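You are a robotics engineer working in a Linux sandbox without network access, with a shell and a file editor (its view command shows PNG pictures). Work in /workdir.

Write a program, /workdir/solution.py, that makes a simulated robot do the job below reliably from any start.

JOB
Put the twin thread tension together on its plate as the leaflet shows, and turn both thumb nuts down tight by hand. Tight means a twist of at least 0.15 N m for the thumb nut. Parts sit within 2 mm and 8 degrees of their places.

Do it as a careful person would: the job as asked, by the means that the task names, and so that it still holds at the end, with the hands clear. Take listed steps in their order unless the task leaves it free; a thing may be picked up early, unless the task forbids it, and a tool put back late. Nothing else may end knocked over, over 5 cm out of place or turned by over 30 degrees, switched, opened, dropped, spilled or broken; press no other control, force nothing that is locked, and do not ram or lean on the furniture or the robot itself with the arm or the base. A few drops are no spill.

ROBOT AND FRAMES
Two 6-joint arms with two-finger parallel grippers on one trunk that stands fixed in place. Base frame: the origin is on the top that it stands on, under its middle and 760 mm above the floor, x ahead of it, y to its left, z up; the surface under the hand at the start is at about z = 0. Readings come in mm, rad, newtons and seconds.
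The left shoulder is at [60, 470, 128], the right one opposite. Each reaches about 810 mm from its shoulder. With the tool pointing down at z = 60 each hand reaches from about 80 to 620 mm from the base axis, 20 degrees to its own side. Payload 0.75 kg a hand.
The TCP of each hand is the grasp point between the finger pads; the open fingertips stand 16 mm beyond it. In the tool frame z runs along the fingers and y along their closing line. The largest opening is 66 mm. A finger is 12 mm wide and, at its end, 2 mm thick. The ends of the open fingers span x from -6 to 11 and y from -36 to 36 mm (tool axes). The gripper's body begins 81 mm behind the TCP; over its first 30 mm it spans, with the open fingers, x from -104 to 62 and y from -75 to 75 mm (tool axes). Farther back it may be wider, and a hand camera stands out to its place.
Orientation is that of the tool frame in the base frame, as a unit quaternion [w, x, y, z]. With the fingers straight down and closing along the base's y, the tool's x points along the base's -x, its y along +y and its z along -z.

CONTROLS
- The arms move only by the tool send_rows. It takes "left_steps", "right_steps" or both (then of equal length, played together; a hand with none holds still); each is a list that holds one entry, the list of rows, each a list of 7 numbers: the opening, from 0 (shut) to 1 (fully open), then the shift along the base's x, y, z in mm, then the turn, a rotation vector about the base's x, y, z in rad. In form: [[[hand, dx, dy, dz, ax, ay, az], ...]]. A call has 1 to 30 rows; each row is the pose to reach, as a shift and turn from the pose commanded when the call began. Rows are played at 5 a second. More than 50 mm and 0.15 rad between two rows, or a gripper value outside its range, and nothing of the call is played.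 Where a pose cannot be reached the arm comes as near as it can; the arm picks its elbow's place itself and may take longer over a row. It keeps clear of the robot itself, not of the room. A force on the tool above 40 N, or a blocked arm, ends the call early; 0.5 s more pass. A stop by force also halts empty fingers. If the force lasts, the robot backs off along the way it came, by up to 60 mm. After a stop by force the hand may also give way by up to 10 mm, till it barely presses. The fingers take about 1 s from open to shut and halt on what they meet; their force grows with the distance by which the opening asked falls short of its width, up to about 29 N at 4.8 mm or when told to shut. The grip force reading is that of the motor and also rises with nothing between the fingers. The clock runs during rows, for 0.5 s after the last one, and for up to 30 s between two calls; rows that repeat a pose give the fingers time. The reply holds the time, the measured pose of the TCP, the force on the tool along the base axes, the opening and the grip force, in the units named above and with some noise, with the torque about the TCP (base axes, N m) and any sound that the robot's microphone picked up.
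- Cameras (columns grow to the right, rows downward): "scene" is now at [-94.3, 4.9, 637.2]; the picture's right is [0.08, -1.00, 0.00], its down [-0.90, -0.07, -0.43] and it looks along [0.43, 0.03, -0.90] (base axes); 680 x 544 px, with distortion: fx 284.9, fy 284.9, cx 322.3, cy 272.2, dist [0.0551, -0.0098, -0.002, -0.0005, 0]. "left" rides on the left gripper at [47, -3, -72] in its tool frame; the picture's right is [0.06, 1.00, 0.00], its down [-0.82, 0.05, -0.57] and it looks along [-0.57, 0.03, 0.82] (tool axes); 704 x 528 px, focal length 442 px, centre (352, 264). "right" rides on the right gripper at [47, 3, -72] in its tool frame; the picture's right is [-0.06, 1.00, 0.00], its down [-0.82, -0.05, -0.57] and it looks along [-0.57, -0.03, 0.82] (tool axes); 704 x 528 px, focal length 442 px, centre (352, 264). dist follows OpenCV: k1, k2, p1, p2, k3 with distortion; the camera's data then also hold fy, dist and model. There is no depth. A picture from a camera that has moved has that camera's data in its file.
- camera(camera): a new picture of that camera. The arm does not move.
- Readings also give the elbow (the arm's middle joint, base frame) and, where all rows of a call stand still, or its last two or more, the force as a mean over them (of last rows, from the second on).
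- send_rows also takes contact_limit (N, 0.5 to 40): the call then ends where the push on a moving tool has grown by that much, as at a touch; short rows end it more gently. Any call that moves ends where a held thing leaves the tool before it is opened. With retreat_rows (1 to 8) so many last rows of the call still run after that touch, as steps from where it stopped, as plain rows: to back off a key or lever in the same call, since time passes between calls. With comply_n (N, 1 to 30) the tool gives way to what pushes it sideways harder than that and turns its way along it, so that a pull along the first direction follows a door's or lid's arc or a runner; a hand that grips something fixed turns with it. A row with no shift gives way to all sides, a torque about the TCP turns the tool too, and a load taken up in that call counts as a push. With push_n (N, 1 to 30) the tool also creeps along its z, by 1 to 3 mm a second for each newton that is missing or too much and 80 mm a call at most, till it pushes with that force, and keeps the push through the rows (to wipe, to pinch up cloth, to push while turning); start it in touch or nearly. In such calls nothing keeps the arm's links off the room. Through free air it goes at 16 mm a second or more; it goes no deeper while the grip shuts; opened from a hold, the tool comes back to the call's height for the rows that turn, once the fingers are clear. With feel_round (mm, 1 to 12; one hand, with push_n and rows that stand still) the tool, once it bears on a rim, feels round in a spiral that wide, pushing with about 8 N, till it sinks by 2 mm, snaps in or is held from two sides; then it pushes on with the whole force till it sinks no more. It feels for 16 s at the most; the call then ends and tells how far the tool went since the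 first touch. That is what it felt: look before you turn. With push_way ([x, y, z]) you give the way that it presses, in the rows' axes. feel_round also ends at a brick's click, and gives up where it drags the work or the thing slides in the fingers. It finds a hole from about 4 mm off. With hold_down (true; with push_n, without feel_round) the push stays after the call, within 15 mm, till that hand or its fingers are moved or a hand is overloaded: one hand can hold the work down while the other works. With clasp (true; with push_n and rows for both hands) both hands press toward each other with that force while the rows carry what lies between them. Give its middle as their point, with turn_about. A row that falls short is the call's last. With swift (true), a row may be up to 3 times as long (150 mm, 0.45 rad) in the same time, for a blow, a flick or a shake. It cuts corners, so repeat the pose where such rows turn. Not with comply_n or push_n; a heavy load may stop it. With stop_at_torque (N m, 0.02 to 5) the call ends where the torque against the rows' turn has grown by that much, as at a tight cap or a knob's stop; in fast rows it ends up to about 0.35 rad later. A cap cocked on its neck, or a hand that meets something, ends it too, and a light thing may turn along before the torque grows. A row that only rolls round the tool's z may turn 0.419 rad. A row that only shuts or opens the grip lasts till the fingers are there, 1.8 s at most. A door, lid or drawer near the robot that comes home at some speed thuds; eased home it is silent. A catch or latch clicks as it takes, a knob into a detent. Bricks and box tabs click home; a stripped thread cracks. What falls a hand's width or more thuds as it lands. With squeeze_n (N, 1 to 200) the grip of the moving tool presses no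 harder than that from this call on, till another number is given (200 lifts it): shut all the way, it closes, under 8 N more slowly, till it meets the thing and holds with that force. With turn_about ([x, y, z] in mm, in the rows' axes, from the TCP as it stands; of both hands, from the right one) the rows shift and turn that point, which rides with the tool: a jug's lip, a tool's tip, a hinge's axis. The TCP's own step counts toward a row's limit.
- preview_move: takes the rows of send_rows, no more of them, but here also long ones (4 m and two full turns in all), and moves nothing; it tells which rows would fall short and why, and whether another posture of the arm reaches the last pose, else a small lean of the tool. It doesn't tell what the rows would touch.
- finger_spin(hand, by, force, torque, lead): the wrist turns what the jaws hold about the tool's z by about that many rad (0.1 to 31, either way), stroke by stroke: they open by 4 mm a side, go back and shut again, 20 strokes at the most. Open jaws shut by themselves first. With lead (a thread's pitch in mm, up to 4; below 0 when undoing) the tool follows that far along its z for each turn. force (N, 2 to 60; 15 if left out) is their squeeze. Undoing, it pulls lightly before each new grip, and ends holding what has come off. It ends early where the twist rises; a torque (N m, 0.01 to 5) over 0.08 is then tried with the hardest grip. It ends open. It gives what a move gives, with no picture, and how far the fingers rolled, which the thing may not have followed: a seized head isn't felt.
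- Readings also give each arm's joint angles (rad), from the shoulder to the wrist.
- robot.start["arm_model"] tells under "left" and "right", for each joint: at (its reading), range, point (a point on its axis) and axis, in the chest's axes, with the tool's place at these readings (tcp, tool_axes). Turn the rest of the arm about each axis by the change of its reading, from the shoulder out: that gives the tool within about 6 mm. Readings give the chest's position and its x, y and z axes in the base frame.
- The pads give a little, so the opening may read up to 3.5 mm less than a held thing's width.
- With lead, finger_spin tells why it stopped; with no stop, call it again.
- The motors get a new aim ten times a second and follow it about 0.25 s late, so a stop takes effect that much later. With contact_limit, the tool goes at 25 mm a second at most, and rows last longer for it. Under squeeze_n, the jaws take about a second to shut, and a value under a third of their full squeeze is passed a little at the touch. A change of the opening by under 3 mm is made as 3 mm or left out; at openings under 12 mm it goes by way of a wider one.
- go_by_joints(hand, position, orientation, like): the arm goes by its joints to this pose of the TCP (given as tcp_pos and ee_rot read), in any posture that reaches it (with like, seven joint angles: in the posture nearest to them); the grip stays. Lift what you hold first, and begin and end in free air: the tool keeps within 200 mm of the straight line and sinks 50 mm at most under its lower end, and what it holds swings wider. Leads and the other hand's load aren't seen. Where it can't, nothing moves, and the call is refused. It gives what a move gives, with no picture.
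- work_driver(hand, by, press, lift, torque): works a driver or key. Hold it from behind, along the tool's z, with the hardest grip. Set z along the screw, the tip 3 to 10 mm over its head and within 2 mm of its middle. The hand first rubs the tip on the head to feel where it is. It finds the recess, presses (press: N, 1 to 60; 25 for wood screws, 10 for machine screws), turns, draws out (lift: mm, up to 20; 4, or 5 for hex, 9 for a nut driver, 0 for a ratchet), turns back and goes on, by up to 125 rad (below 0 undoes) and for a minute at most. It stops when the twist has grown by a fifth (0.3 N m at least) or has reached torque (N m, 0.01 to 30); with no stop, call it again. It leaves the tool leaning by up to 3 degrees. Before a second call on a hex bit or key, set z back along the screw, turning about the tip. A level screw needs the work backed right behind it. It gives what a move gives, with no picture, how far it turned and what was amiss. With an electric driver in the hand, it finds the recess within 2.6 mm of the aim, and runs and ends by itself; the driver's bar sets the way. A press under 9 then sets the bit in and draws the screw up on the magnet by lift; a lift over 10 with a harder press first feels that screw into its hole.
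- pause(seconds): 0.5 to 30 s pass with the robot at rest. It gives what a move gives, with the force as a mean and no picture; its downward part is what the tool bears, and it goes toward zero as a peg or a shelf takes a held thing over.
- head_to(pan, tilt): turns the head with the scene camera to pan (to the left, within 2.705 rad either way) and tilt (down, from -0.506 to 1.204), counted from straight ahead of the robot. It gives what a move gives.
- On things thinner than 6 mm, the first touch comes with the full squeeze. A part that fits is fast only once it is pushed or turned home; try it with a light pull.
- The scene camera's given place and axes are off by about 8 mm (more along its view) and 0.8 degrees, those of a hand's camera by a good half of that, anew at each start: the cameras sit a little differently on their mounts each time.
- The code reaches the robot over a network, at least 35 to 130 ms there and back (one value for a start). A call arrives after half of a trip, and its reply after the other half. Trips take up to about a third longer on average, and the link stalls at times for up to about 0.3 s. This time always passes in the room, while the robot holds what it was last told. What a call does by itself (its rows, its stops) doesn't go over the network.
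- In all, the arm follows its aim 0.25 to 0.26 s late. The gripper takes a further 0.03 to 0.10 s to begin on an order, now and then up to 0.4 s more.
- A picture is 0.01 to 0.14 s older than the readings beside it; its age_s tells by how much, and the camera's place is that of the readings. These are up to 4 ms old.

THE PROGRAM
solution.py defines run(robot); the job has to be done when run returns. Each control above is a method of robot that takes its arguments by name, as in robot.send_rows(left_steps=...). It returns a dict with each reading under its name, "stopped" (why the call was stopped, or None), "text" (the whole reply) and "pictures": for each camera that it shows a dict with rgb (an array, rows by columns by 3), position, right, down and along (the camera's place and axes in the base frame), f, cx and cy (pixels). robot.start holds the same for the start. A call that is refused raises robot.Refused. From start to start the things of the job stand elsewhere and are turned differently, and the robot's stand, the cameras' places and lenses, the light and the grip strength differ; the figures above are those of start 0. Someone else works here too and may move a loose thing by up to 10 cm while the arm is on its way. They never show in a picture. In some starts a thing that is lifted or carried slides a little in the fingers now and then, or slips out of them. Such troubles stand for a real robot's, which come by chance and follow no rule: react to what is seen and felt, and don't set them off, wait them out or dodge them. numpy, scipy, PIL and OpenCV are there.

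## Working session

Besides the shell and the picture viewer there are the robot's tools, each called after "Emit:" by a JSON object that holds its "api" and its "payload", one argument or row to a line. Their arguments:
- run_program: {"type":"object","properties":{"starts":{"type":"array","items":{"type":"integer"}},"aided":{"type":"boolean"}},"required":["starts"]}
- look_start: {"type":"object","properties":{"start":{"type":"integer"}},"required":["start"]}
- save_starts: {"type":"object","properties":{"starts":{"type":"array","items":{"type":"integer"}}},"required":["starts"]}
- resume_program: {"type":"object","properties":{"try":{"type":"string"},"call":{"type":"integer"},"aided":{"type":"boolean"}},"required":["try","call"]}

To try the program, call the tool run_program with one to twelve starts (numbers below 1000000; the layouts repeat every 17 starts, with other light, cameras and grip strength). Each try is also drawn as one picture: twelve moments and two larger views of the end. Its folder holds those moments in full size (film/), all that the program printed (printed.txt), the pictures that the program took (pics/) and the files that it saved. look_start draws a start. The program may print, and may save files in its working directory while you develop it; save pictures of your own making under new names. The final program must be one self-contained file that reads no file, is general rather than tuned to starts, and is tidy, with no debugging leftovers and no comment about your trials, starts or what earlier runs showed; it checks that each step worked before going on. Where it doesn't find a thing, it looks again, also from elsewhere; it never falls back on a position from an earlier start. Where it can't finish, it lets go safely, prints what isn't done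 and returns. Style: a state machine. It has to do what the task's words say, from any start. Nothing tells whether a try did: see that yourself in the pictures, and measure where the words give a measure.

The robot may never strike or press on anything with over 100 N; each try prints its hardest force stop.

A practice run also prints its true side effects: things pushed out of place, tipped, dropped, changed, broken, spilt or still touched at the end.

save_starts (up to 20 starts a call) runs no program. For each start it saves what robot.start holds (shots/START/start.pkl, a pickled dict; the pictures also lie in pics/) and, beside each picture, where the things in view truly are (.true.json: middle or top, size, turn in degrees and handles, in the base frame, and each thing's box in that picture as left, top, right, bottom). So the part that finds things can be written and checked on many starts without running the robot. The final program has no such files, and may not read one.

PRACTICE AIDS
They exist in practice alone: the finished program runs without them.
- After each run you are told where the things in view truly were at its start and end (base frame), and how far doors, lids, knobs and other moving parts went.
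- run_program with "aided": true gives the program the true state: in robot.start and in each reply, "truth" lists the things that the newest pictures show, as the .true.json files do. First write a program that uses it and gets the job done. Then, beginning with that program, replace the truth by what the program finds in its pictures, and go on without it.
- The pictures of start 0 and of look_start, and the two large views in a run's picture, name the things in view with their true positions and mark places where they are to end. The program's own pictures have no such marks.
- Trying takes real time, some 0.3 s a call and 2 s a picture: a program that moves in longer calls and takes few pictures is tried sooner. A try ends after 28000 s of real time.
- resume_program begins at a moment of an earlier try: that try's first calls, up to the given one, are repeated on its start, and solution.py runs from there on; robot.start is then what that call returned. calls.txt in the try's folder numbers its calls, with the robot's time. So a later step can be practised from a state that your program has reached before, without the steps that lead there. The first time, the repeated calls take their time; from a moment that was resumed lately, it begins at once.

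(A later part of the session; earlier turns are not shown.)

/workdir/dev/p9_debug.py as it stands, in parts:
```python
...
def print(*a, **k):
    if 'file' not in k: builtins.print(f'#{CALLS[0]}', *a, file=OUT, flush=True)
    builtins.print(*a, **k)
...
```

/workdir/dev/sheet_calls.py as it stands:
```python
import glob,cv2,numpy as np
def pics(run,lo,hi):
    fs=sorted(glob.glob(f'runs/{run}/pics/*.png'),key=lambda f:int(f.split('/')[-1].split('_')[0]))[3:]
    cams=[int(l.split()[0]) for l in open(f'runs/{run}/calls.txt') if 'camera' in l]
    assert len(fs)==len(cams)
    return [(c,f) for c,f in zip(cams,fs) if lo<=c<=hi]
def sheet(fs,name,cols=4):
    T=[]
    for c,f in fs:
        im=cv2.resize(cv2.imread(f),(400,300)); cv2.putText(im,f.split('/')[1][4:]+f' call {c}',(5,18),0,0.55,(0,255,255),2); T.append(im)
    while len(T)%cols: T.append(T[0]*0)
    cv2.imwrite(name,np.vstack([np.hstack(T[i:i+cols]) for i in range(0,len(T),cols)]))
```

Emit:
{"api": "run_program", "payload": {
  "starts": [137,138,139,140,141,142,143,145,146,147,148,149],
  "aided": false
}}

```text
start 137: the program ran to its end; ended at 1013 s after 559 calls; force stops 0; side effects: none; picture: runs/040_start137/film.png
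truly, at the start (base frame, mm): felt pad middle [82.0, 133.0, 24.0], turned -119.0 degrees; tension disc middle [117.0, 194.0, 24.0], turned -119.0 degrees; tension disc middle [144.0, 99.0, 24.0], turned -119.0 degrees; tension spring middle [178.0, 160.0, 33.0], turned -119.0 degrees; felt pad middle [193.0, -280.0, 24.0], turned -97.0 degrees; tension disc middle [132.0, -202.0, 24.0], turned -97.0 degrees; tension disc middle [202.0, -211.0, 24.0], turned -97.0 degrees; tension spring middle [124.0, -272.0, 33.0], turned -97.0 degrees; thumb nut middle [154.0, 27.0, 8.0], turned -90.0 degrees; thumb nut middle [286.0, -247.0, 8.0], turned 2.0 degrees; leaflet middle [478.0, 22.0, 133.0], turned -81.0 degrees; peg board middle [163.0, -241.0, 14.0], turned -97.0 degrees; peg board middle [130.0, 146.0, 14.0], turned -119.0 degrees
truly, at the end (base frame, mm): felt pad middle [230.0, 16.0, 48.0], turned -59.0 degrees; tension disc middle [230.0, 16.0, 56.0], turned -42.0 degrees; tension disc middle [230.0, 16.0, 52.0], turned -42.0 degrees; tension spring middle [230.0, 15.0, 69.0], turned -83.0 degrees; felt pad middle [230.0, -56.0, 48.0], turned -135.0 degrees; tension disc middle [230.0, -56.0, 56.0], turned 135.0 degrees; tension disc middle [230.0, -56.0, 52.0], turned -135.0 degrees; tension spring middle [230.0, -56.0, 69.0], turned -180.0 degrees; thumb nut middle [230.0, 16.0, 87.0], turned -105.0 degrees; thumb nut middle [230.0, -56.0, 87.0], turned 172.0 degrees; peg board middle [163.0, -241.0, 14.0], turned -97.0 degrees; peg board middle [130.0, 146.0, 14.0], turned -119.0 degrees; large red heel lift middle [187.0, -680.0, 23.0], turned -90.0 degrees; leaflet middle [399.0, -690.0, 133.0], turned -90.0 degrees; lift board middle [188.0, -770.0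, 10.0], turned -90.0 degrees
Done: the nuts are tight at 0.30 and 0.30 N m.

start 138: the program ran to its end; ended at 1185 s after 606 calls; force stops 0; side effects: none; picture: runs/040_start138/film.png
truly, at the start (base frame, mm): felt pad middle [227.0, 137.0, 24.0], turned -84.0 degrees; tension disc middle [221.0, 207.0, 24.0], turned -84.0 degrees; tension disc middle [297.0, 144.0, 24.0], turned -84.0 degrees; tension spring middle [290.0, 213.0, 33.0], turned -84.0 degrees; felt pad middle [306.0, -341.0, 24.0], turned -99.0 degrees; tension disc middle [249.0, -260.0, 24.0], turned -99.0 degrees; tension disc middle [318.0, -272.0, 24.0], turned -99.0 degrees; tension spring middle [237.0, -329.0, 33.0], turned -99.0 degrees; thumb nut middle [77.0, 86.0, 8.0], turned 87.0 degrees; thumb nut middle [187.0, -410.0, 8.0], turned -47.0 degrees; leaflet middle [497.0, 4.0, 133.0], turned -80.0 degrees; peg board middle [259.0, 175.0, 14.0], turned -84.0 degrees; peg board middle [278.0, -300.0, 14.0], turned -99.0 degrees
truly, at the end (base frame, mm): felt pad middle [280.0, -34.0, 48.0], turned 42.0 degrees; tension disc middle [280.0, -34.0, 56.0], turned 37.0 degrees; tension disc middle [280.0, -34.0, 52.0], turned 7.0 degrees; tension spring middle [280.0, -34.0, 69.0], turned 0.0 degrees; felt pad middle [280.0, -106.0, 48.0], turned 172.0 degrees; tension disc middle [280.0, -106.0, 56.0], turned -132.0 degrees; tension disc middle [280.0, -106.0, 52.0], turned 170.0 degrees; tension spring middle [280.0, -106.0, 69.0], turned -98.0 degrees; thumb nut middle [280.0, -34.0, 87.0], turned 51.0 degrees; thumb nut middle [280.0, -106.0, 87.0], turned -110.0 degrees; peg board middle [278.0, -301.0, 14.0], turned -99.0 degrees; peg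 board middle [259.0, 174.0, 14.0], turned -85.0 degrees; large red heel lift middle [237.0, -730.0, 23.0], turned -90.0 degrees; leaflet middle [449.0, -740.0, 133.0], turned -90.0 degrees
left thumb nut: it is not where it was expected
Done: the nuts are tight at 0.28 and 0.28 N m.

start 139: the program ran to its end; ended at 1053 s after 566 calls; force stops 0; side effects: none; picture: runs/040_start139/film.png
truly, at the start (base frame, mm): felt pad middle [216.0, 261.0, 24.0], turned -90.0 degrees; tension disc middle [216.0, 331.0, 24.0], turned -90.0 degrees; tension disc middle [286.0, 260.0, 24.0], turned -90.0 degrees; tension spring middle [286.0, 330.0, 33.0], turned -90.0 degrees; felt pad middle [287.0, -158.0, 24.0], turned -101.0 degrees; tension disc middle [232.0, -75.0, 24.0], turned -101.0 degrees; tension disc middle [301.0, -89.0, 24.0], turned -101.0 degrees; tension spring middle [218.0, -144.0, 33.0], turned -101.0 degrees; thumb nut middle [305.0, 90.0, 8.0], turned -7.0 degrees; thumb nut middle [142.0, -218.0, 8.0], turned 68.0 degrees; leaflet middle [399.0, -590.0, 133.0], turned -90.0 degrees; peg board middle [251.0, 296.0, 14.0], turned -90.0 degrees; large red heel lift middle [187.0, -580.0, 23.0], turned -90.0 degrees; leaflet middle [496.0, 93.0, 133.0], turned -96.0 degrees; lift board middle [188.0, -670.0, 10.0], turned -90.0 degrees
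truly, at the end (base frame, mm): felt pad middle [230.0, 116.0, 48.0], turned 48.0 degrees; tension disc middle [230.0, 116.0, 56.0], turned -82.0 degrees; tension disc middle [230.0, 116.0, 52.0], turned 5.0 degrees; tension spring middle [230.0, 116.0, 69.0], turned 7.0 degrees; felt pad middle [230.0, 44.0, 48.0], turned 170.0 degrees; tension disc middle [230.0, 44.0, 56.0], turned 133.0 degrees; tension disc middle [230.0, 44.0, 52.0], turned 165.0 degrees; tension spring middle [230.0, 44.0, 69.0], turned 178.0 degrees; thumb nut middle [230.0, 116.0, 87.0], turned 108.0 degrees; thumb nut middle [230.0, 44.0, 87.0], turned -35.0 degrees; peg board middle [252.0, 295.0, 14.0], turned -90.0 degrees; large red heel lift middle [187.0, -580.0, 23.0], turned -90.0 degrees; leaflet middle [399.0, -590.0, 133.0], turned -90.0 degrees; peg board middle [261.0, -115.0, 14.0], turned -102.0 degrees; large brown heel lift middle [185.0, -670.0, 23.0], turned -90.0 degrees; lift board middle [188.0, -670.0, 10.0], turned -90.0 degrees
Done: the nuts are tight at 0.29 and 0.27 N m.

start 140: the program ran to its end; ended at 1050 s after 584 calls; force stops 0; side effects: none; picture: runs/040_start140/film.png
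truly, at the start (base frame, mm): felt pad middle [138.0, 235.0, 24.0], turned -98.0 degrees; tension disc middle [148.0, 304.0, 24.0], turned -98.0 degrees; tension disc middle [207.0, 225.0, 24.0], turned -98.0 degrees; tension spring middle [217.0, 294.0, 33.0], turned -98.0 degrees; felt pad middle [205.0, -195.0, 24.0], turned -129.0 degrees; tension disc middle [195.0, -97.0, 24.0], turned -129.0 degrees; tension disc middle [249.0, -141.0, 24.0], turned -129.0 degrees; tension spring middle [151.0, -152.0, 33.0], turned -129.0 degrees; thumb nut middle [183.0, 79.0, 8.0], turned -88.0 degrees; thumb nut middle [248.0, -397.0, 8.0], turned -97.0 degrees; leaflet middle [537.0, -21.0, 133.0], turned -77.0 degrees; peg board middle [200.0, -146.0, 14.0], turned -129.0 degrees; peg board middle [178.0, 265.0, 14.0], turned -98.0 degrees
truly, at the end (base frame, mm): felt pad middle [280.0, 66.0, 48.0], turned -42.0 degrees; tension disc middle [280.0, 66.0, 56.0], turned -43.0 degrees; tension disc middle [280.0, 66.0, 52.0], turned -42.0 degrees; tension spring middle [280.0, 66.0, 69.0], turned -84.0 degrees; felt pad middle [280.0, -6.0, 48.0], turned -137.0 degrees; tension disc middle [280.0, -6.0, 56.0], turned 134.0 degrees; tension disc middle [280.0, -6.0, 52.0], turned -137.0 degrees; tension spring middle [280.0, -6.0, 69.0], turned 145.0 degrees; thumb nut middle [280.0, 66.0, 87.0], turned 39.0 degrees; thumb nut middle [280.0, -6.0, 87.0], turned -140.0 degrees; peg board middle [178.0, 264.0, 14.0], turned -98.0 degrees; peg board middle [200.0, -147.0, 14.0], turned -129.0 degrees; large red heel lift middle [237.0, -630.0, 23.0], turned -90.0 degrees; leaflet middle [449.0, -640.0, 133.0], turned -90.0 degrees; large brown heel lift middle [235.0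, -720.0, 23.0], turned -90.0 degrees; lift board middle [238.0, -720.0, 10.0], turned -90.0 degrees
Done: the nuts are tight at 0.28 and 0.28 N m.

start 141: the program ran to its end; ended at 1108 s after 600 calls; force stops 0; side effects: none; picture: runs/040_start141/film.png
truly, at the start (base frame, mm): felt pad middle [268.0, 154.0, 24.0], turned -102.0 degrees; tension disc middle [283.0, 222.0, 24.0], turned -102.0 degrees; tension disc middle [336.0, 139.0, 24.0], turned -102.0 degrees; tension spring middle [351.0, 207.0, 33.0], turned -102.0 degrees; felt pad middle [332.0, -276.0, 24.0], turned -80.0 degrees; tension disc middle [250.0, -219.0, 24.0], turned -80.0 degrees; tension disc middle [319.0, -207.0, 24.0], turned -80.0 degrees; tension spring middle [263.0, -288.0, 33.0], turned -80.0 degrees; thumb nut middle [301.0, 305.0, 8.0], turned 85.0 degrees; thumb nut middle [93.0, -340.0, 8.0], turned 176.0 degrees; peg board middle [310.0, 180.0, 14.0], turned -102.0 degrees; leaflet middle [525.0, 36.0, 133.0], turned -94.0 degrees; peg board middle [291.0, -247.0, 14.0], turned -80.0 degrees
truly, at the end (base frame, mm): felt pad middle [280.0, -34.0, 48.0], turned 43.0 degrees; tension disc middle [280.0, -34.0, 56.0], turned -2.0 degrees; tension disc middle [280.0, -34.0, 52.0], turned -13.0 degrees; tension spring middle [280.0, -34.0, 69.0], turned -23.0 degrees; felt pad middle [280.0, -106.0, 48.0], turned -165.0 degrees; tension disc middle [280.0, -106.0, 56.0], turned -134.0 degrees; tension disc middle [280.0, -107.0, 52.0], turned -165.0 degrees; tension spring middle [280.0, -106.0, 69.0], turned -90.0 degrees; thumb nut middle [280.0, -34.0, 87.0], turned 136.0 degrees; thumb nut middle [280.0, -106.0, 87.0], turned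 72.0 degrees; peg board middle [292.0, -247.0, 14.0], turned -80.0 degrees; peg board middle [310.0, 180.0, 14.0], turned -103.0 degrees; large red heel lift middle [237.0, -730.0, 23.0], turned -90.0 degrees; leaflet middle [449.0, -740.0, 133.0], turned -90.0 degrees
right thumb nut: the right arm was stopped: out of reach
Done: the nuts are tight at 0.29 and 0.29 N m.

start 142: the program ran to its end; ended at 1091 s after 578 calls; force stops 0; side effects: none; picture: runs/040_start142/film.png
truly, at the start (base frame, mm): felt pad middle [92.0, 172.0, 24.0], turned -81.0 degrees; tension disc middle [81.0, 241.0, 24.0], turned -81.0 degrees; tension disc middle [162.0, 183.0, 24.0], turned -81.0 degrees; tension spring middle [150.0, 252.0, 33.0], turned -81.0 degrees; felt pad middle [218.0, -216.0, 24.0], turned -81.0 degrees; tension disc middle [138.0, -158.0, 24.0], turned -81.0 degrees; tension disc middle [207.0, -147.0, 24.0], turned -81.0 degrees; tension spring middle [149.0, -227.0, 33.0], turned -81.0 degrees; thumb nut middle [288.0, 151.0, 8.0], turned -94.0 degrees; thumb nut middle [305.0, -343.0, 8.0], turned 73.0 degrees; leaflet middle [451.0, -21.0, 133.0], turned -97.0 degrees; peg board middle [121.0, 212.0, 14.0], turned -81.0 degrees; peg board middle [178.0, -187.0, 14.0], turned -81.0 degrees
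truly, at the end (base frame, mm): felt pad middle [230.0, 66.0, 48.0], turned 46.0 degrees; tension disc middle [230.0, 66.0, 56.0], turned 43.0 degrees; tension disc middle [230.0, 66.0, 52.0], turned -44.0 degrees; tension spring middle [230.0, 66.0, 69.0], turned -2.0 degrees; felt pad middle [230.0, -6.0, 48.0], turned -139.0 degrees; tension disc middle [230.0, -6.0, 56.0], turned 132.0 degrees; tension disc middle [230.0, -6.0, 52.0], turned -138.0 degrees; tension spring middle [230.0, -6.0, 69.0], turned -179.0 degrees; thumb nut middle [230.0, 66.0, 87.0], turned -52.0 degrees; thumb nut middle [230.0, -6.0, 87.0], turned -49.0 degrees; peg board middle [121.0, 212.0, 14.0], turned -81.0 degrees; peg board middle [178.0, -187.0, 14.0], turned -81.0 degrees; large red heel lift middle [187.0, -630.0, 23.0], turned -90.0 degrees; leaflet middle [399.0, -640.0, 133.0], turned -90.0 degrees; large brown heel lift middle [185.0, -720.0, 23.0], turned -90.0 degrees; lift board middle [188.0, -720.0, 10.0], turned -90.0 degrees
Done: the nuts are tight at 0.29 and 0.28 N m.

start 143: the program ran to its end; ended at 1092 s after 571 calls; force stops 0; side effects: none; picture: runs/040_start143/film.png
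truly, at the start (base frame, mm): felt pad middle [155.0, 216.0, 24.0], turned -85.0 degrees; tension disc middle [149.0, 286.0, 24.0], turned -85.0 degrees; tension disc middle [225.0, 222.0, 24.0], turned -85.0 degrees; tension spring middle [219.0, 291.0, 33.0], turned -85.0 degrees; felt pad middle [262.0, -271.0, 24.0], turned -113.0 degrees; tension disc middle [225.0, -179.0, 24.0], turned -113.0 degrees; tension disc middle [289.0, -206.0, 24.0], turned -113.0 degrees; tension spring middle [198.0, -244.0, 33.0], turned -113.0 degrees; thumb nut middle [30.0, 294.0, 8.0], turned 90.0 degrees; thumb nut middle [89.0, -217.0, 8.0], turned -49.0 degrees; leaflet middle [479.0, 141.0, 133.0], turned -84.0 degrees; peg board middle [243.0, -225.0, 14.0], turned -113.0 degrees; peg board middle [187.0, 254.0, 14.0], turned -85.0 degrees
truly, at the end (base frame, mm): felt pad middle [230.0, 66.0, 48.0], turned 32.0 degrees; tension disc middle [230.0, 66.0, 56.0], turned 38.0 degrees; tension disc middle [230.0, 66.0, 52.0], turned 9.0 degrees; tension spring middle [230.0, 65.0, 69.0], turned -4.0 degrees; felt pad middle [230.0, -6.0, 48.0], turned 165.0 degrees; tension disc middle [230.0, -6.0, 56.0], turned 134.0 degrees; tension disc middle [230.0, -6.0, 52.0], turned 165.0 degrees; tension spring middle [230.0, -6.0, 69.0], turned -178.0 degrees; thumb nut middle [230.0, 66.0, 87.0], turned 158.0 degrees; thumb nut middle [230.0, -6.0, 87.0], turned -180.0 degrees; peg board middle [187.0, 253.0, 14.0], turned -85.0 degrees; peg board middle [243.0, -225.0, 14.0], turned -113.0 degrees; large red heel lift middle [187.0, -630.0, 23.0], turned -90.0 degrees; leaflet middle [399.0, -640.0, 133.0], turned -90.0 degrees; leaflet middle [479.0, 141.0, 133.0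], turned -84.0 degrees; lift board middle [188.0, -720.0, 10.0], turned -90.0 degrees
left felt pad: it is not where it was expected
Done: the nuts are tight at 0.29 and 0.28 N m.

start 145: the program ran to its end; ended at 1034 s after 573 calls; force stops 0; side effects: none; picture: runs/040_start145/film.png
truly, at the start (base frame, mm): felt pad middle [199.0, 189.0, 24.0], turned -81.0 degrees; tension disc middle [188.0, 258.0, 24.0], turned -81.0 degrees; tension disc middle [269.0, 201.0, 24.0], turned -81.0 degrees; tension spring middle [257.0, 270.0, 33.0], turned -81.0 degrees; felt pad middle [203.0, -235.0, 24.0], turned -90.0 degrees; tension disc middle [133.0, -165.0, 24.0], turned -90.0 degrees; tension disc middle [203.0, -165.0, 24.0], turned -90.0 degrees; tension spring middle [133.0, -235.0, 33.0], turned -90.0 degrees; thumb nut middle [30.0, 159.0, 8.0], turned 148.0 degrees; thumb nut middle [258.0, -358.0, 8.0], turned 68.0 degrees; leaflet middle [462.0, 31.0, 133.0], turned -84.0 degrees; peg board middle [228.0, 230.0, 14.0], turned -81.0 degrees; peg board middle [168.0, -200.0, 14.0], turned -90.0 degrees
truly, at the end (base frame, mm): felt pad middle [229.0, 16.0, 48.0], turned 46.0 degrees; tension disc middle [230.0, 16.0, 56.0], turned 40.0 degrees; tension disc middle [230.0, 16.0, 52.0], turned 8.0 degrees; tension spring middle [231.0, 16.0, 69.0], turned 12.0 degrees; felt pad middle [230.0, -56.0, 48.0], turned -139.0 degrees; tension disc middle [230.0, -56.0, 56.0], turned 138.0 degrees; tension disc middle [230.0, -56.0, 52.0], turned -132.0 degrees; tension spring middle [230.0, -56.0, 69.0], turned -170.0 degrees; thumb nut middle [230.0, 16.0, 87.0], turned 129.0 degrees; thumb nut middle [230.0, -56.0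, 87.0], turned -52.0 degrees; peg board middle [229.0, 230.0, 14.0], turned -81.0 degrees; peg board middle [168.0, -200.0, 14.0], turned -90.0 degrees; large red heel lift middle [187.0, -680.0, 23.0], turned -90.0 degrees; leaflet middle [399.0, -690.0, 133.0], turned -90.0 degrees; leaflet middle [462.0, 31.0, 133.0], turned -84.0 degrees; large brown heel lift middle [185.0, -770.0, 23.0], turned -90.0 degrees
Done: the nuts are tight at 0.28 and 0.29 N m.

start 146: the program ran to its end; ended at 1017 s after 553 calls; force stops 0; side effects: none; picture: runs/040_start146/film.png
truly, at the start (base frame, mm): felt pad middle [173.0, 158.0, 24.0], turned -93.0 degrees; tension disc middle [176.0, 228.0, 24.0], turned -93.0 degrees; tension disc middle [243.0, 155.0, 24.0], turned -93.0 degrees; tension spring middle [246.0, 225.0, 33.0], turned -93.0 degrees; felt pad middle [288.0, -284.0, 24.0], turned -73.0 degrees; tension disc middle [200.0, -237.0, 24.0], turned -73.0 degrees; tension disc middle [267.0, -217.0, 24.0], turned -73.0 degrees; tension spring middle [221.0, -304.0, 33.0], turned -73.0 degrees; thumb nut middle [322.0, 235.0, 8.0], turned -177.0 degrees; thumb nut middle [195.0, -374.0, 8.0], turned -173.0 degrees; leaflet middle [499.0, -140.0, 133.0], turned -103.0 degrees; peg board middle [209.0, 191.0, 14.0], turned -93.0 degrees; peg board middle [244.0, -260.0, 14.0], turned -73.0 degrees
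truly, at the end (base frame, mm): felt pad middle [280.0, 16.0, 48.0], turned -48.0 degrees; tension disc middle [280.0, 16.0, 56.0], turned 42.0 degrees; tension disc middle [280.0, 16.0, 52.0], turned -43.0 degrees; tension spring middle [280.0, 16.0, 69.0], turned -39.0 degrees; felt pad middle [280.0, -56.0, 48.0], turned -145.0 degrees; tension disc middle [280.0, -56.0, 56.0], turned -134.0 degrees; tension disc middle [280.0, -56.0, 52.0], turned -133.0 degrees; tension spring middle [280.0, -56.0, 69.0], turned -96.0 degrees; thumb nut middle [280.0, 16.0, 87.0], turned -129.0 degrees; thumb nut middle [280.0, -56.0, 87.0], turned 85.0 degrees; peg board middle [244.0, -261.0, 14.0], turned -73.0 degrees; peg board middle [209.0, 191.0, 14.0], turned -93.0 degrees; large red heel lift middle [237.0, -680.0, 23.0], turned -90.0 degrees; leaflet middle [499.0, -140.0, 133.0], turned -103.0 degrees; leaflet middle [449.0, -690.0, 133.0], turned -90.0 degrees; lift board middle [238.0, -770.0, 10.0], turned -90.0 degrees
Done: the nuts are tight at 0.29 and 0.30 N m.

start 147: the program ran to its end; ended at 1140 s after 578 calls; force stops 0; side effects: none; picture: runs/040_start147/film.png
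truly, at the start (base frame, mm): felt pad middle [123.0, 106.0, 24.0], turned -114.0 degrees; tension disc middle [152.0, 170.0, 24.0], turned -114.0 degrees; tension disc middle [187.0, 77.0, 24.0], turned -114.0 degrees; tension spring middle [216.0, 141.0, 33.0], turned -114.0 degrees; felt pad middle [225.0, -279.0, 24.0], turned -76.0 degrees; tension disc middle [140.0, -229.0, 24.0], turned -76.0 degrees; tension disc middle [208.0, -212.0, 24.0], turned -76.0 degrees; tension spring middle [157.0, -296.0, 33.0], turned -76.0 degrees; thumb nut middle [147.0, 299.0, 8.0], turned -74.0 degrees; thumb nut middle [310.0, -380.0, 8.0], turned -96.0 degrees; leaflet middle [537.0, -117.0, 133.0], turned -78.0 degrees; peg board middle [183.0, -254.0, 14.0], turned -76.0 degrees; peg board middle [169.0, 124.0, 14.0], turned -114.0 degrees
truly, at the end (base frame, mm): felt pad middle [280.0, -34.0, 48.0], turned -34.0 degrees; tension disc middle [280.0, -34.0, 56.0], turned -39.0 degrees; tension disc middle [280.0, -34.0, 52.0], turned -39.0 degrees; tension spring middle [280.0, -34.0, 69.0], turned -35.0 degrees; felt pad middle [280.0, -106.0, 48.0], turned -141.0 degrees; tension disc middle [280.0, -106.0, 56.0], turned -134.0 degrees; tension disc middle [280.0, -106.0, 52.0], turned -135.0 degrees; tension spring middle [280.0, -106.0, 69.0], turned -99.0 degrees; thumb nut middle [280.0, -34.0, 87.0], turned -40.0 degrees; thumb nut middle [280.0, -106.0, 87.0], turned -134.0 degrees; peg board middle [183.0, -253.0, 14.0], turned -76.0 degrees; peg board middle [169.0, 123.0, 14.0], turned -114.0 degrees; large red heel lift middle [237.0, -730.0, 23.0], turned -90.0 degrees; leaflet middle [537.0, -117.0, 133.0], turned -78.0 degrees; leaflet middle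 [449.0, -740.0, 133.0], turned -90.0 degrees
right thumb nut: it is not where it was expected
Done: the nuts are tight at 0.29 and 0.27 N m.

start 148: the program ran to its end; ended at 1105 s after 604 calls; force stops 0; side effects: none; picture: runs/040_start148/film.png
truly, at the start (base frame, mm): felt pad middle [201.0, 144.0, 24.0], turned -113.0 degrees; tension disc middle [228.0, 208.0, 24.0], turned -113.0 degrees; tension disc middle [265.0, 116.0, 24.0], turned -113.0 degrees; tension spring middle [292.0, 181.0, 33.0], turned -113.0 degrees; felt pad middle [319.0, -286.0, 24.0], turned -90.0 degrees; tension disc middle [250.0, -216.0, 24.0], turned -90.0 degrees; tension disc middle [320.0, -216.0, 24.0], turned -90.0 degrees; tension spring middle [249.0, -286.0, 33.0], turned -90.0 degrees; thumb nut middle [119.0, 259.0, 8.0], turned 92.0 degrees; thumb nut middle [45.0, -283.0, 8.0], turned 160.0 degrees; peg board middle [246.0, 162.0, 14.0], turned -113.0 degrees; leaflet middle [521.0, -35.0, 133.0], turned -102.0 degrees; peg board middle [285.0, -251.0, 14.0], turned -90.0 degrees
truly, at the end (base frame, mm): felt pad middle [280.0, -34.0, 48.0], turned -52.0 degrees; tension disc middle [280.0, -34.0, 56.0], turned -44.0 degrees; tension disc middle [280.0, -34.0, 52.0], turned -44.0 degrees; tension spring middle [281.0, -35.0, 69.0], turned -20.0 degrees; felt pad middle [280.0, -107.0, 48.0], turned 174.0 degrees; tension disc middle [280.0, -106.0, 56.0], turned -139.0 degrees; tension disc middle [280.0, -106.0, 52.0], turned -168.0 degrees; tension spring middle [279.0, -106.0, 69.0], turned -103.0 degrees; thumb nut middle [280.0, -34.0, 87.0], turned 121.0 degrees; thumb nut middle [280.0, -106.0, 87.0], turned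 41.0 degrees; peg board middle [286.0, -251.0, 14.0], turned -91.0 degrees; peg board middle [247.0, 162.0, 14.0], turned -113.0 degrees; large red heel lift middle [237.0, -730.0, 23.0], turned -90.0 degrees; leaflet middle [449.0, -740.0, 133.0], turned -90.0 degrees
Done: the nuts are tight at 0.28 and 0.28 N m.

start 149: the program ran to its end; ended at 1075 s after 606 calls; force stops 0; side effects: none; picture: runs/040_start149/film.png
truly, at the start (base frame, mm): felt pad middle [219.0, 263.0, 24.0], turned -104.0 degrees; tension disc middle [236.0, 331.0, 24.0], turned -104.0 degrees; tension disc middle [287.0, 247.0, 24.0], turned -104.0 degrees; tension spring middle [304.0, 315.0, 33.0], turned -104.0 degrees; felt pad middle [312.0, -207.0, 24.0], turned -105.0 degrees; tension disc middle [263.0, -121.0, 24.0], turned -105.0 degrees; tension disc middle [330.0, -139.0, 24.0], turned -105.0 degrees; tension spring middle [244.0, -188.0, 33.0], turned -105.0 degrees; thumb nut middle [162.0, 123.0, 8.0], turned -88.0 degrees; thumb nut middle [68.0, -247.0, 8.0], turned 87.0 degrees; peg board middle [261.0, 289.0, 14.0], turned -104.0 degrees; peg board middle [287.0, -164.0, 14.0], turned -105.0 degrees; leaflet middle [521.0, 83.0, 133.0], turned -96.0 degrees
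truly, at the end (base frame, mm): felt pad middle [280.0, 66.0, 48.0], turned -47.0 degrees; tension disc middle [280.0, 66.0, 56.0], turned -127.0 degrees; tension disc middle [280.0, 66.0, 52.0], turned -31.0 degrees; tension spring middle [280.0, 66.0, 69.0], turned -2.0 degrees; felt pad middle [280.0, -6.0, 48.0], turned 164.0 degrees; tension disc middle [280.0, -6.0, 56.0], turned 135.0 degrees; tension disc middle [280.0, -6.0, 52.0], turned 162.0 degrees; tension spring middle [280.0, -6.0, 69.0], turned 179.0 degrees; thumb nut middle [280.0, 66.0, 87.0], turned -1.0 degrees; thumb nut middle [280.0, -6.0, 87.0], turned -35.0 degrees; peg board middle [261.0, 290.0, 14.0], turned -104.0 degrees; peg board middle [287.0, -164.0, 14.0], turned -105.0 degrees; large red heel lift middle [237.0, -630.0, 23.0], turned -90.0 degrees; leaflet middle [449.0, -640.0, 133.0], turned -90.0 degrees; large brown heel lift middle [235.0, -720.0, 23.0], turned -90.0 degrees; lift board middle [238.0, -720.0, 10.0], turned -90.0 degrees
Done: the nuts are tight at 0.29 and 0.31 N m.
```

```bash
cd /workdir && python - <<'EOF'
import sys,re; sys.path.insert(0,'/workdir/dev')
from sheet_calls import *
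code={'send_rows':'s','camera':'C','preview_move':'p','head_to':'H','go_by_joints':'G'}
F=[]
for run in ('040_start138','040_start141','040_start143','040_start147'):
    s=''.join(code.get(l.split()[3],'?') for l in open(f'runs/{run}/calls.txt'))
    g=[m.start() for m in re.finditer('G',s) if m.start()>2 and not re.match(r'GsCs(H|$)',s[m.start():])][0]
    print(run,g+1,s[g-16:g+10]); P=pics(run,0,g); F+=P[-2:]
sheet(F,'dev/v1.png')
EOF
```

```text
040_start138 308 sHCpsCpsCpssCsssGsHCpsCpsC
040_start141 457 psCpsCpsCsCsssssGsHCpsCpsC
040_start143 49 CsCsCsCsCsCsCsssGssCsHCCsC
040_start147 433 CsHCpsCpsCpsCsssGsHCpsCpsC
```

View /workdir/dev/v1.png

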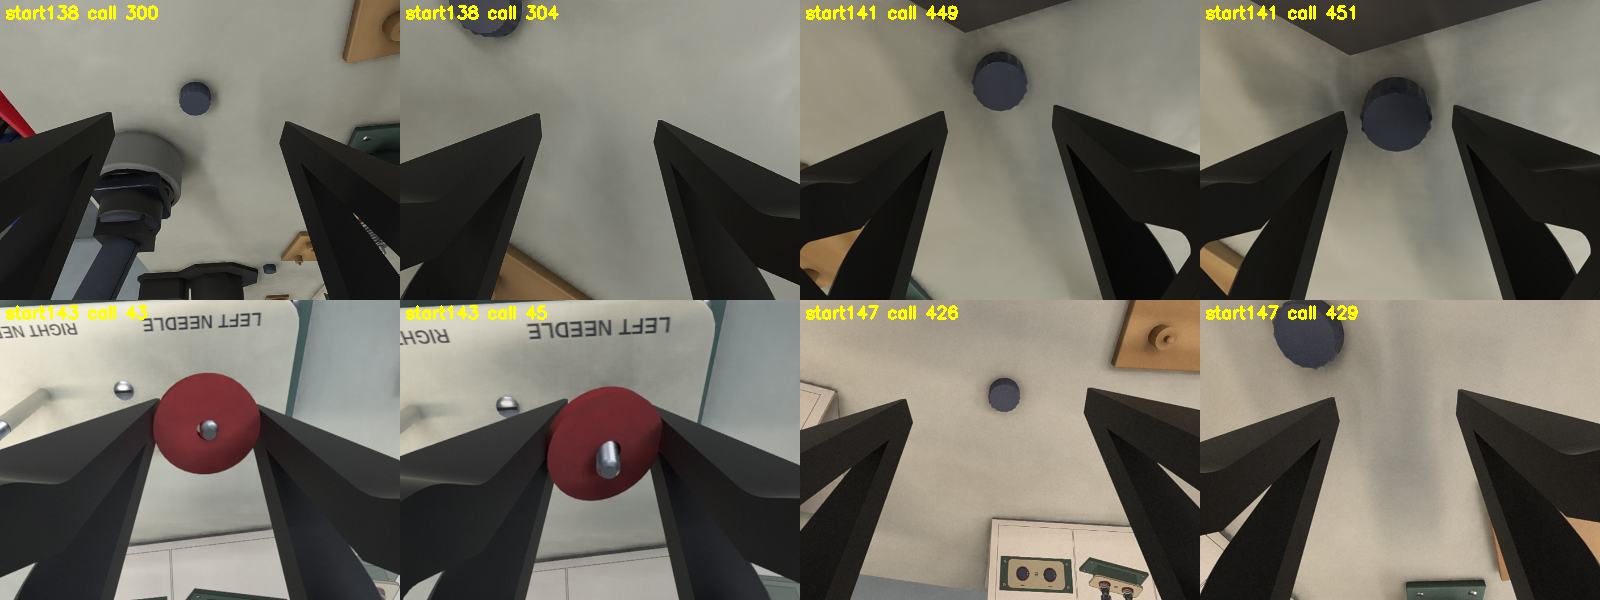

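Emit:
{"api": "run_program", "payload": {
  "starts": [150,151,152,153,178],
  "aided": false
}}

```text
start 150: the program ran to its end; ended at 1097 s after 580 calls; force stops 0; side effects: none; picture: runs/041_start150/film.png
truly, at the start (base frame, mm): felt pad middle [50.0, 235.0, 24.0], turned -129.0 degrees; tension disc middle [94.0, 289.0, 24.0], turned -129.0 degrees; tension disc middle [104.0, 191.0, 24.0], turned -129.0 degrees; tension spring middle [149.0, 245.0, 33.0], turned -129.0 degrees; felt pad middle [249.0, -237.0, 24.0], turned -83.0 degrees; tension disc middle [171.0, -176.0, 24.0], turned -83.0 degrees; tension disc middle [240.0, -168.0, 24.0], turned -83.0 degrees; tension spring middle [179.0, -246.0, 33.0], turned -83.0 degrees; thumb nut middle [274.0, 430.0, 8.0], turned 49.0 degrees; thumb nut middle [165.0, -346.0, 8.0], turned 169.0 degrees; leaflet middle [489.0, -60.0, 133.0], turned -79.0 degrees; peg board middle [210.0, -207.0, 14.0], turned -83.0 degrees; peg board middle [99.0, 240.0, 14.0], turned -129.0 degrees
truly, at the end (base frame, mm): felt pad middle [230.0, 66.0, 48.0], turned -47.0 degrees; tension disc middle [230.0, 66.0, 56.0], turned -46.0 degrees; tension disc middle [230.0, 66.0, 52.0], turned -48.0 degrees; tension spring middle [230.0, 66.0, 69.0], turned -43.0 degrees; felt pad middle [229.0, -6.0, 48.0], turned 173.0 degrees; tension disc middle [230.0, -6.0, 56.0], turned -141.0 degrees; tension disc middle [230.0, -6.0, 52.0], turned 173.0 degrees; tension spring middle [230.0, -6.0, 69.0], turned -176.0 degrees; thumb nut middle [230.0, 66.0, 87.0], turned 1.0 degrees; thumb nut middle [230.0, -6.0, 87.0], turned 86.0 degrees; peg board middle [209.0, -207.0, 14.0], turned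 -83.0 degrees; peg board middle [99.0, 240.0, 14.0], turned -129.0 degrees; large red heel lift middle [187.0, -630.0, 23.0], turned -90.0 degrees; leaflet middle [399.0, -640.0, 133.0], turned -90.0 degrees; large brown heel lift middle [185.0, -720.0, 23.0], turned -90.0 degrees; lift board middle [188.0, -720.0, 10.0], turned -90.0 degrees
Done: the nuts are tight at 0.28 and 0.27 N m.

start 151: the program ran to its end; ended at 1076 s after 579 calls; force stops 0; side effects: none; picture: runs/041_start151/film.png
truly, at the start (base frame, mm): felt pad middle [198.0, 152.0, 24.0], turned -74.0 degrees; tension disc middle [178.0, 219.0, 24.0], turned -74.0 degrees; tension disc middle [265.0, 172.0, 24.0], turned -74.0 degrees; tension spring middle [246.0, 239.0, 33.0], turned -74.0 degrees; felt pad middle [171.0, -294.0, 24.0], turned -119.0 degrees; tension disc middle [143.0, -199.0, 24.0], turned -119.0 degrees; tension disc middle [205.0, -232.0, 24.0], turned -119.0 degrees; tension spring middle [110.0, -260.0, 33.0], turned -119.0 degrees; thumb nut middle [185.0, 309.0, 8.0], turned -31.0 degrees; thumb nut middle [258.0, -376.0, 8.0], turned 141.0 degrees; leaflet middle [507.0, -86.0, 133.0], turned -92.0 degrees; peg board middle [222.0, 195.0, 14.0], turned -74.0 degrees; peg board middle [157.0, -246.0, 14.0], turned -119.0 degrees
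truly, at the end (base frame, mm): felt pad middle [230.0, 16.0, 48.0], turned 46.0 degrees; tension disc middle [229.0, 16.0, 56.0], turned 1.0 degrees; tension disc middle [230.0, 16.0, 52.0], turned 16.0 degrees; tension spring middle [231.0, 16.0, 69.0], turned 6.0 degrees; felt pad middle [230.0, -56.0, 48.0], turned -138.0 degrees; tension disc middle [230.0, -56.0, 56.0], turned 139.0 degrees; tension disc middle [230.0, -56.0, 52.0], turned -132.0 degrees; tension spring middle [230.0, -56.0, 69.0], turned -176.0 degrees; thumb nut middle [230.0, 16.0, 87.0], turned -8.0 degrees; thumb nut middle [230.0, -56.0, 87.0], turned 1.0 degrees; peg board middle [157.0, -246.0, 14.0], turned -119.0 degrees; peg board middle [222.0, 195.0, 14.0], turned -74.0 degrees; large red heel lift middle [187.0, -680.0, 23.0], turned -90.0 degrees; leaflet middle [399.0, -690.0, 133.0], turned -90.0 degrees; leaflet middle [507.0, -86.0, 133.0], turned -92.0 degrees; lift board middle [188.0, -770.0, 10.0], turned -90.0 degrees
Done: the nuts are tight at 0.29 and 0.30 N m.

start 152: the program ran to its end; ended at 1145 s after 651 calls; force stops 0; side effects: none; picture: runs/041_start152/film.png
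truly, at the start (base frame, mm): felt pad middle [209.0, 157.0, 24.0], turned -83.0 degrees; tension disc middle [200.0, 226.0, 24.0], turned -83.0 degrees; tension disc middle [278.0, 165.0, 24.0], turned -83.0 degrees; tension spring middle [270.0, 234.0, 33.0], turned -83.0 degrees; felt pad middle [201.0, -115.0, 24.0], turned -62.0 degrees; tension disc middle [106.0, -86.0, 24.0], turned -62.0 degrees; tension disc middle [168.0, -53.0, 24.0], turned -62.0 degrees; tension spring middle [139.0, -148.0, 33.0], turned -62.0 degrees; thumb nut middle [126.0, 179.0, 8.0], turned 48.0 degrees; thumb nut middle [208.0, -443.0, 8.0], turned 127.0 degrees; peg board middle [153.0, -100.0, 14.0], turned -62.0 degrees; peg board middle [239.0, 195.0, 14.0], turned -83.0 degrees; leaflet middle [537.0, -139.0, 133.0], turned -81.0 degrees
truly, at the end (base frame, mm): felt pad middle [280.0, 16.0, 48.0], turned 43.0 degrees; tension disc middle [280.0, 16.0, 56.0], turned 37.0 degrees; tension disc middle [280.0, 16.0, 52.0], turned 44.0 degrees; tension spring middle [280.0, 16.0, 69.0], turned -34.0 degrees; felt pad middle [280.0, -56.0, 48.0], turned -50.0 degrees; tension disc middle [280.0, -56.0, 56.0], turned -118.0 degrees; tension disc middle [280.0, -56.0, 52.0], turned -135.0 degrees; tension spring middle [279.0, -56.0, 69.0], turned -128.0 degrees; thumb nut middle [280.0, 16.0, 87.0], turned 134.0 degrees; thumb nut middle [280.0, -56.0, 87.0], turned 61.0 degrees; peg board middle [239.0, 195.0, 14.0], turned -83.0 degrees; peg board middle [154.0, -98.0, 14.0], turned -62.0 degrees; large red heel lift middle [237.0, -680.0, 23.0], turned -90.0 degrees; leaflet middle [537.0, -139.0, 133.0], turned -81.0 degrees; leaflet middle [449.0, -690.0, 133.0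], turned -90.0 degrees; lift board middle [238.0, -770.0, 10.0], turned -90.0 degrees
Done: the nuts are tight at 0.31 and 0.28 N m.

start 153: the program ran to its end; ended at 780 s after 771 calls; force stops 0; side effects: none; picture: runs/041_start153/film.png
truly, at the start (base frame, mm): felt pad middle [163.0, 237.0, 24.0], turned -92.0 degrees; tension disc middle [165.0, 307.0, 24.0], turned -92.0 degrees; tension disc middle [233.0, 235.0, 24.0], turned -92.0 degrees; tension spring middle [235.0, 305.0, 33.0], turned -92.0 degrees; felt pad middle [263.0, -183.0, 24.0], turned -76.0 degrees; tension disc middle [178.0, -133.0, 24.0], turned -76.0 degrees; tension disc middle [246.0, -115.0, 24.0], turned -76.0 degrees; tension spring middle [195.0, -200.0, 33.0], turned -76.0 degrees; thumb nut middle [133.0, 111.0, 8.0], turned 0.0 degrees; thumb nut middle [153.0, -292.0, 8.0], turned 61.0 degrees; leaflet middle [457.0, 20.0, 133.0], turned -99.0 degrees; peg board middle [199.0, 271.0, 14.0], turned -92.0 degrees; peg board middle [220.0, -158.0, 14.0], turned -76.0 degrees
truly, at the end (base frame, mm): felt pad middle [230.0, 66.0, 48.0], turned 48.0 degrees; tension disc middle [161.0, 387.0, 2.0], turned 111.0 degrees; tension disc middle [230.0, 66.0, 52.0], turned 17.0 degrees; tension spring middle [235.0, 304.0, 33.0], turned -92.0 degrees; felt pad middle [229.0, -6.0, 48.0], turned -166.0 degrees; tension disc middle [178.0, -133.0, 24.0], turned -76.0 degrees; tension disc middle [230.0, -6.0, 52.0], turned 135.0 degrees; tension spring middle [195.0, -201.0, 33.0], turned -76.0 degrees; thumb nut middle [133.0, 111.0, 8.0], turned 0.0 degrees; thumb nut middle [153.0, -292.0, 8.0], turned 61.0 degrees; peg board middle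 [199.0, 271.0, 14.0], turned -92.0 degrees; peg board middle [220.0, -158.0, 14.0], turned -76.0 degrees; large red heel lift middle [187.0, -630.0, 23.0], turned -90.0 degrees; leaflet middle [399.0, -640.0, 133.0], turned -90.0 degrees; large brown heel lift middle [185.0, -720.0, 23.0], turned -90.0 degrees; lift board middle [188.0, -720.0, 10.0], turned -90.0 degrees
left tension disc: the left arm was stopped: stopped in row 6 (left hand): the held thing left the tool; the commanded pose is now the measured one
left tension disc: the left arm was stopped: out of reach
left tension disc: the left arm was stopped: out of reach
left tension disc: the left arm was stopped: out of reach
left tension disc: the left arm was stopped: out of reach
left tension disc: the left arm was stopped: out of reach
left tension disc: the left arm was stopped: out of reach
left tension disc: the left arm was stopped: out of reach
left tension disc: the left arm was stopped: out of reach
Not done: a tension disc is not in its place on the left stud.
Not done: a tension disc is not in its place on the right stud.
Not done: a tension spring is not in its place on the left stud.
Not done: a tension spring is not in its place on the right stud.
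Not done: a thumb nut is not turned down tight on the left stud.
Not done: a thumb nut is not turned down tight on the right stud.

start 178: the program ran to its end; ended at 1173 s after 662 calls; force stops 0; side effects: none; picture: runs/041_start178/film.png
truly, at the start (base frame, mm): felt pad middle [235.0, 109.0, 24.0], turned -73.0 degrees; tension disc middle [215.0, 176.0, 24.0], turned -73.0 degrees; tension disc middle [302.0, 130.0, 24.0], turned -73.0 degrees; tension spring middle [282.0, 197.0, 33.0], turned -73.0 degrees; felt pad middle [295.0, -336.0, 24.0], turned -86.0 degrees; tension disc middle [220.0, -271.0, 24.0], turned -86.0 degrees; tension disc middle [290.0, -266.0, 24.0], turned -86.0 degrees; tension spring middle [225.0, -340.0, 33.0], turned -86.0 degrees; thumb nut middle [220.0, 267.0, 8.0], turned 21.0 degrees; thumb nut middle [50.0, -341.0, 8.0], turned 36.0 degrees; leaflet middle [475.0, -107.0, 133.0], turned -84.0 degrees; peg board middle [259.0, 153.0, 14.0], turned -73.0 degrees; peg board middle [257.0, -303.0, 14.0], turned -86.0 degrees
truly, at the end (base frame, mm): felt pad middle [280.0, -34.0, 48.0], turned 40.0 degrees; tension disc middle [280.0, -34.0, 56.0], turned 33.0 degrees; tension disc middle [280.0, -34.0, 52.0], turned 40.0 degrees; tension spring middle [280.0, -34.0, 69.0], turned -6.0 degrees; felt pad middle [280.0, -106.0, 48.0], turned 176.0 degrees; tension disc middle [280.0, -106.0, 56.0], turned -134.0 degrees; tension disc middle [280.0, -106.0, 52.0], turned 136.0 degrees; tension spring middle [280.0, -106.0, 69.0], turned -91.0 degrees; thumb nut middle [280.0, -34.0, 87.0], turned 18.0 degrees; thumb nut middle [280.0, -106.0, 87.0], turned -131.0 degrees; peg board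 middle [258.0, -303.0, 14.0], turned -86.0 degrees; peg board middle [259.0, 153.0, 14.0], turned -73.0 degrees; leaflet middle [475.0, -107.0, 133.0], turned -84.0 degrees; large red heel lift middle [237.0, -730.0, 23.0], turned -90.0 degrees
Done: the nuts are tight at 0.26 and 0.27 N m.
```

```bash
cd /workdir; md5sum solution.py dev/solution_final3.py; wc -l solution.py dev/p*.py; ls runs/041_start153; cat runs/041_start153/printed.txt | head -60
```

```text
514aa957bc40c57ebf5f9e7e88f948e0  solution.py
514aa957bc40c57ebf5f9e7e88f948e0  dev/solution_final3.py
  1309 solution.py
    67 dev/p1_geom.py
   246 dev/p2_edges.py
   157 dev/p3_models.py
    76 dev/p4_scene.py
   248 dev/p5_arm.py
   515 dev/p7_job.py
   107 dev/p9_debug.py
    25 dev/plot.py
  2750 total
calls.txt
film
film.png
pics
printed.txt
solution.py
left tension disc: the left arm was stopped: stopped in row 6 (left hand): the held thing left the tool; the commanded pose is now the measured one
left tension disc: the left arm was stopped: out of reach
left tension disc: the left arm was stopped: out of reach
left tension disc: the left arm was stopped: out of reach
left tension disc: the left arm was stopped: out of reach
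left tension disc: the left arm was stopped: out of reach
left tension disc: the left arm was stopped: out of reach
left tension disc: the left arm was stopped: out of reach
left tension disc: the left arm was stopped: out of reach
Not done: a tension disc is not in its place on the left stud.
Not done: a tension disc is not in its place on the right stud.
Not done: a tension spring is not in its place on the left stud.
Not done: a tension spring is not in its place on the right stud.
Not done: a thumb nut is not turned down tight on the left stud.
Not done: a thumb nut is not turned down tight on the right stud.
```

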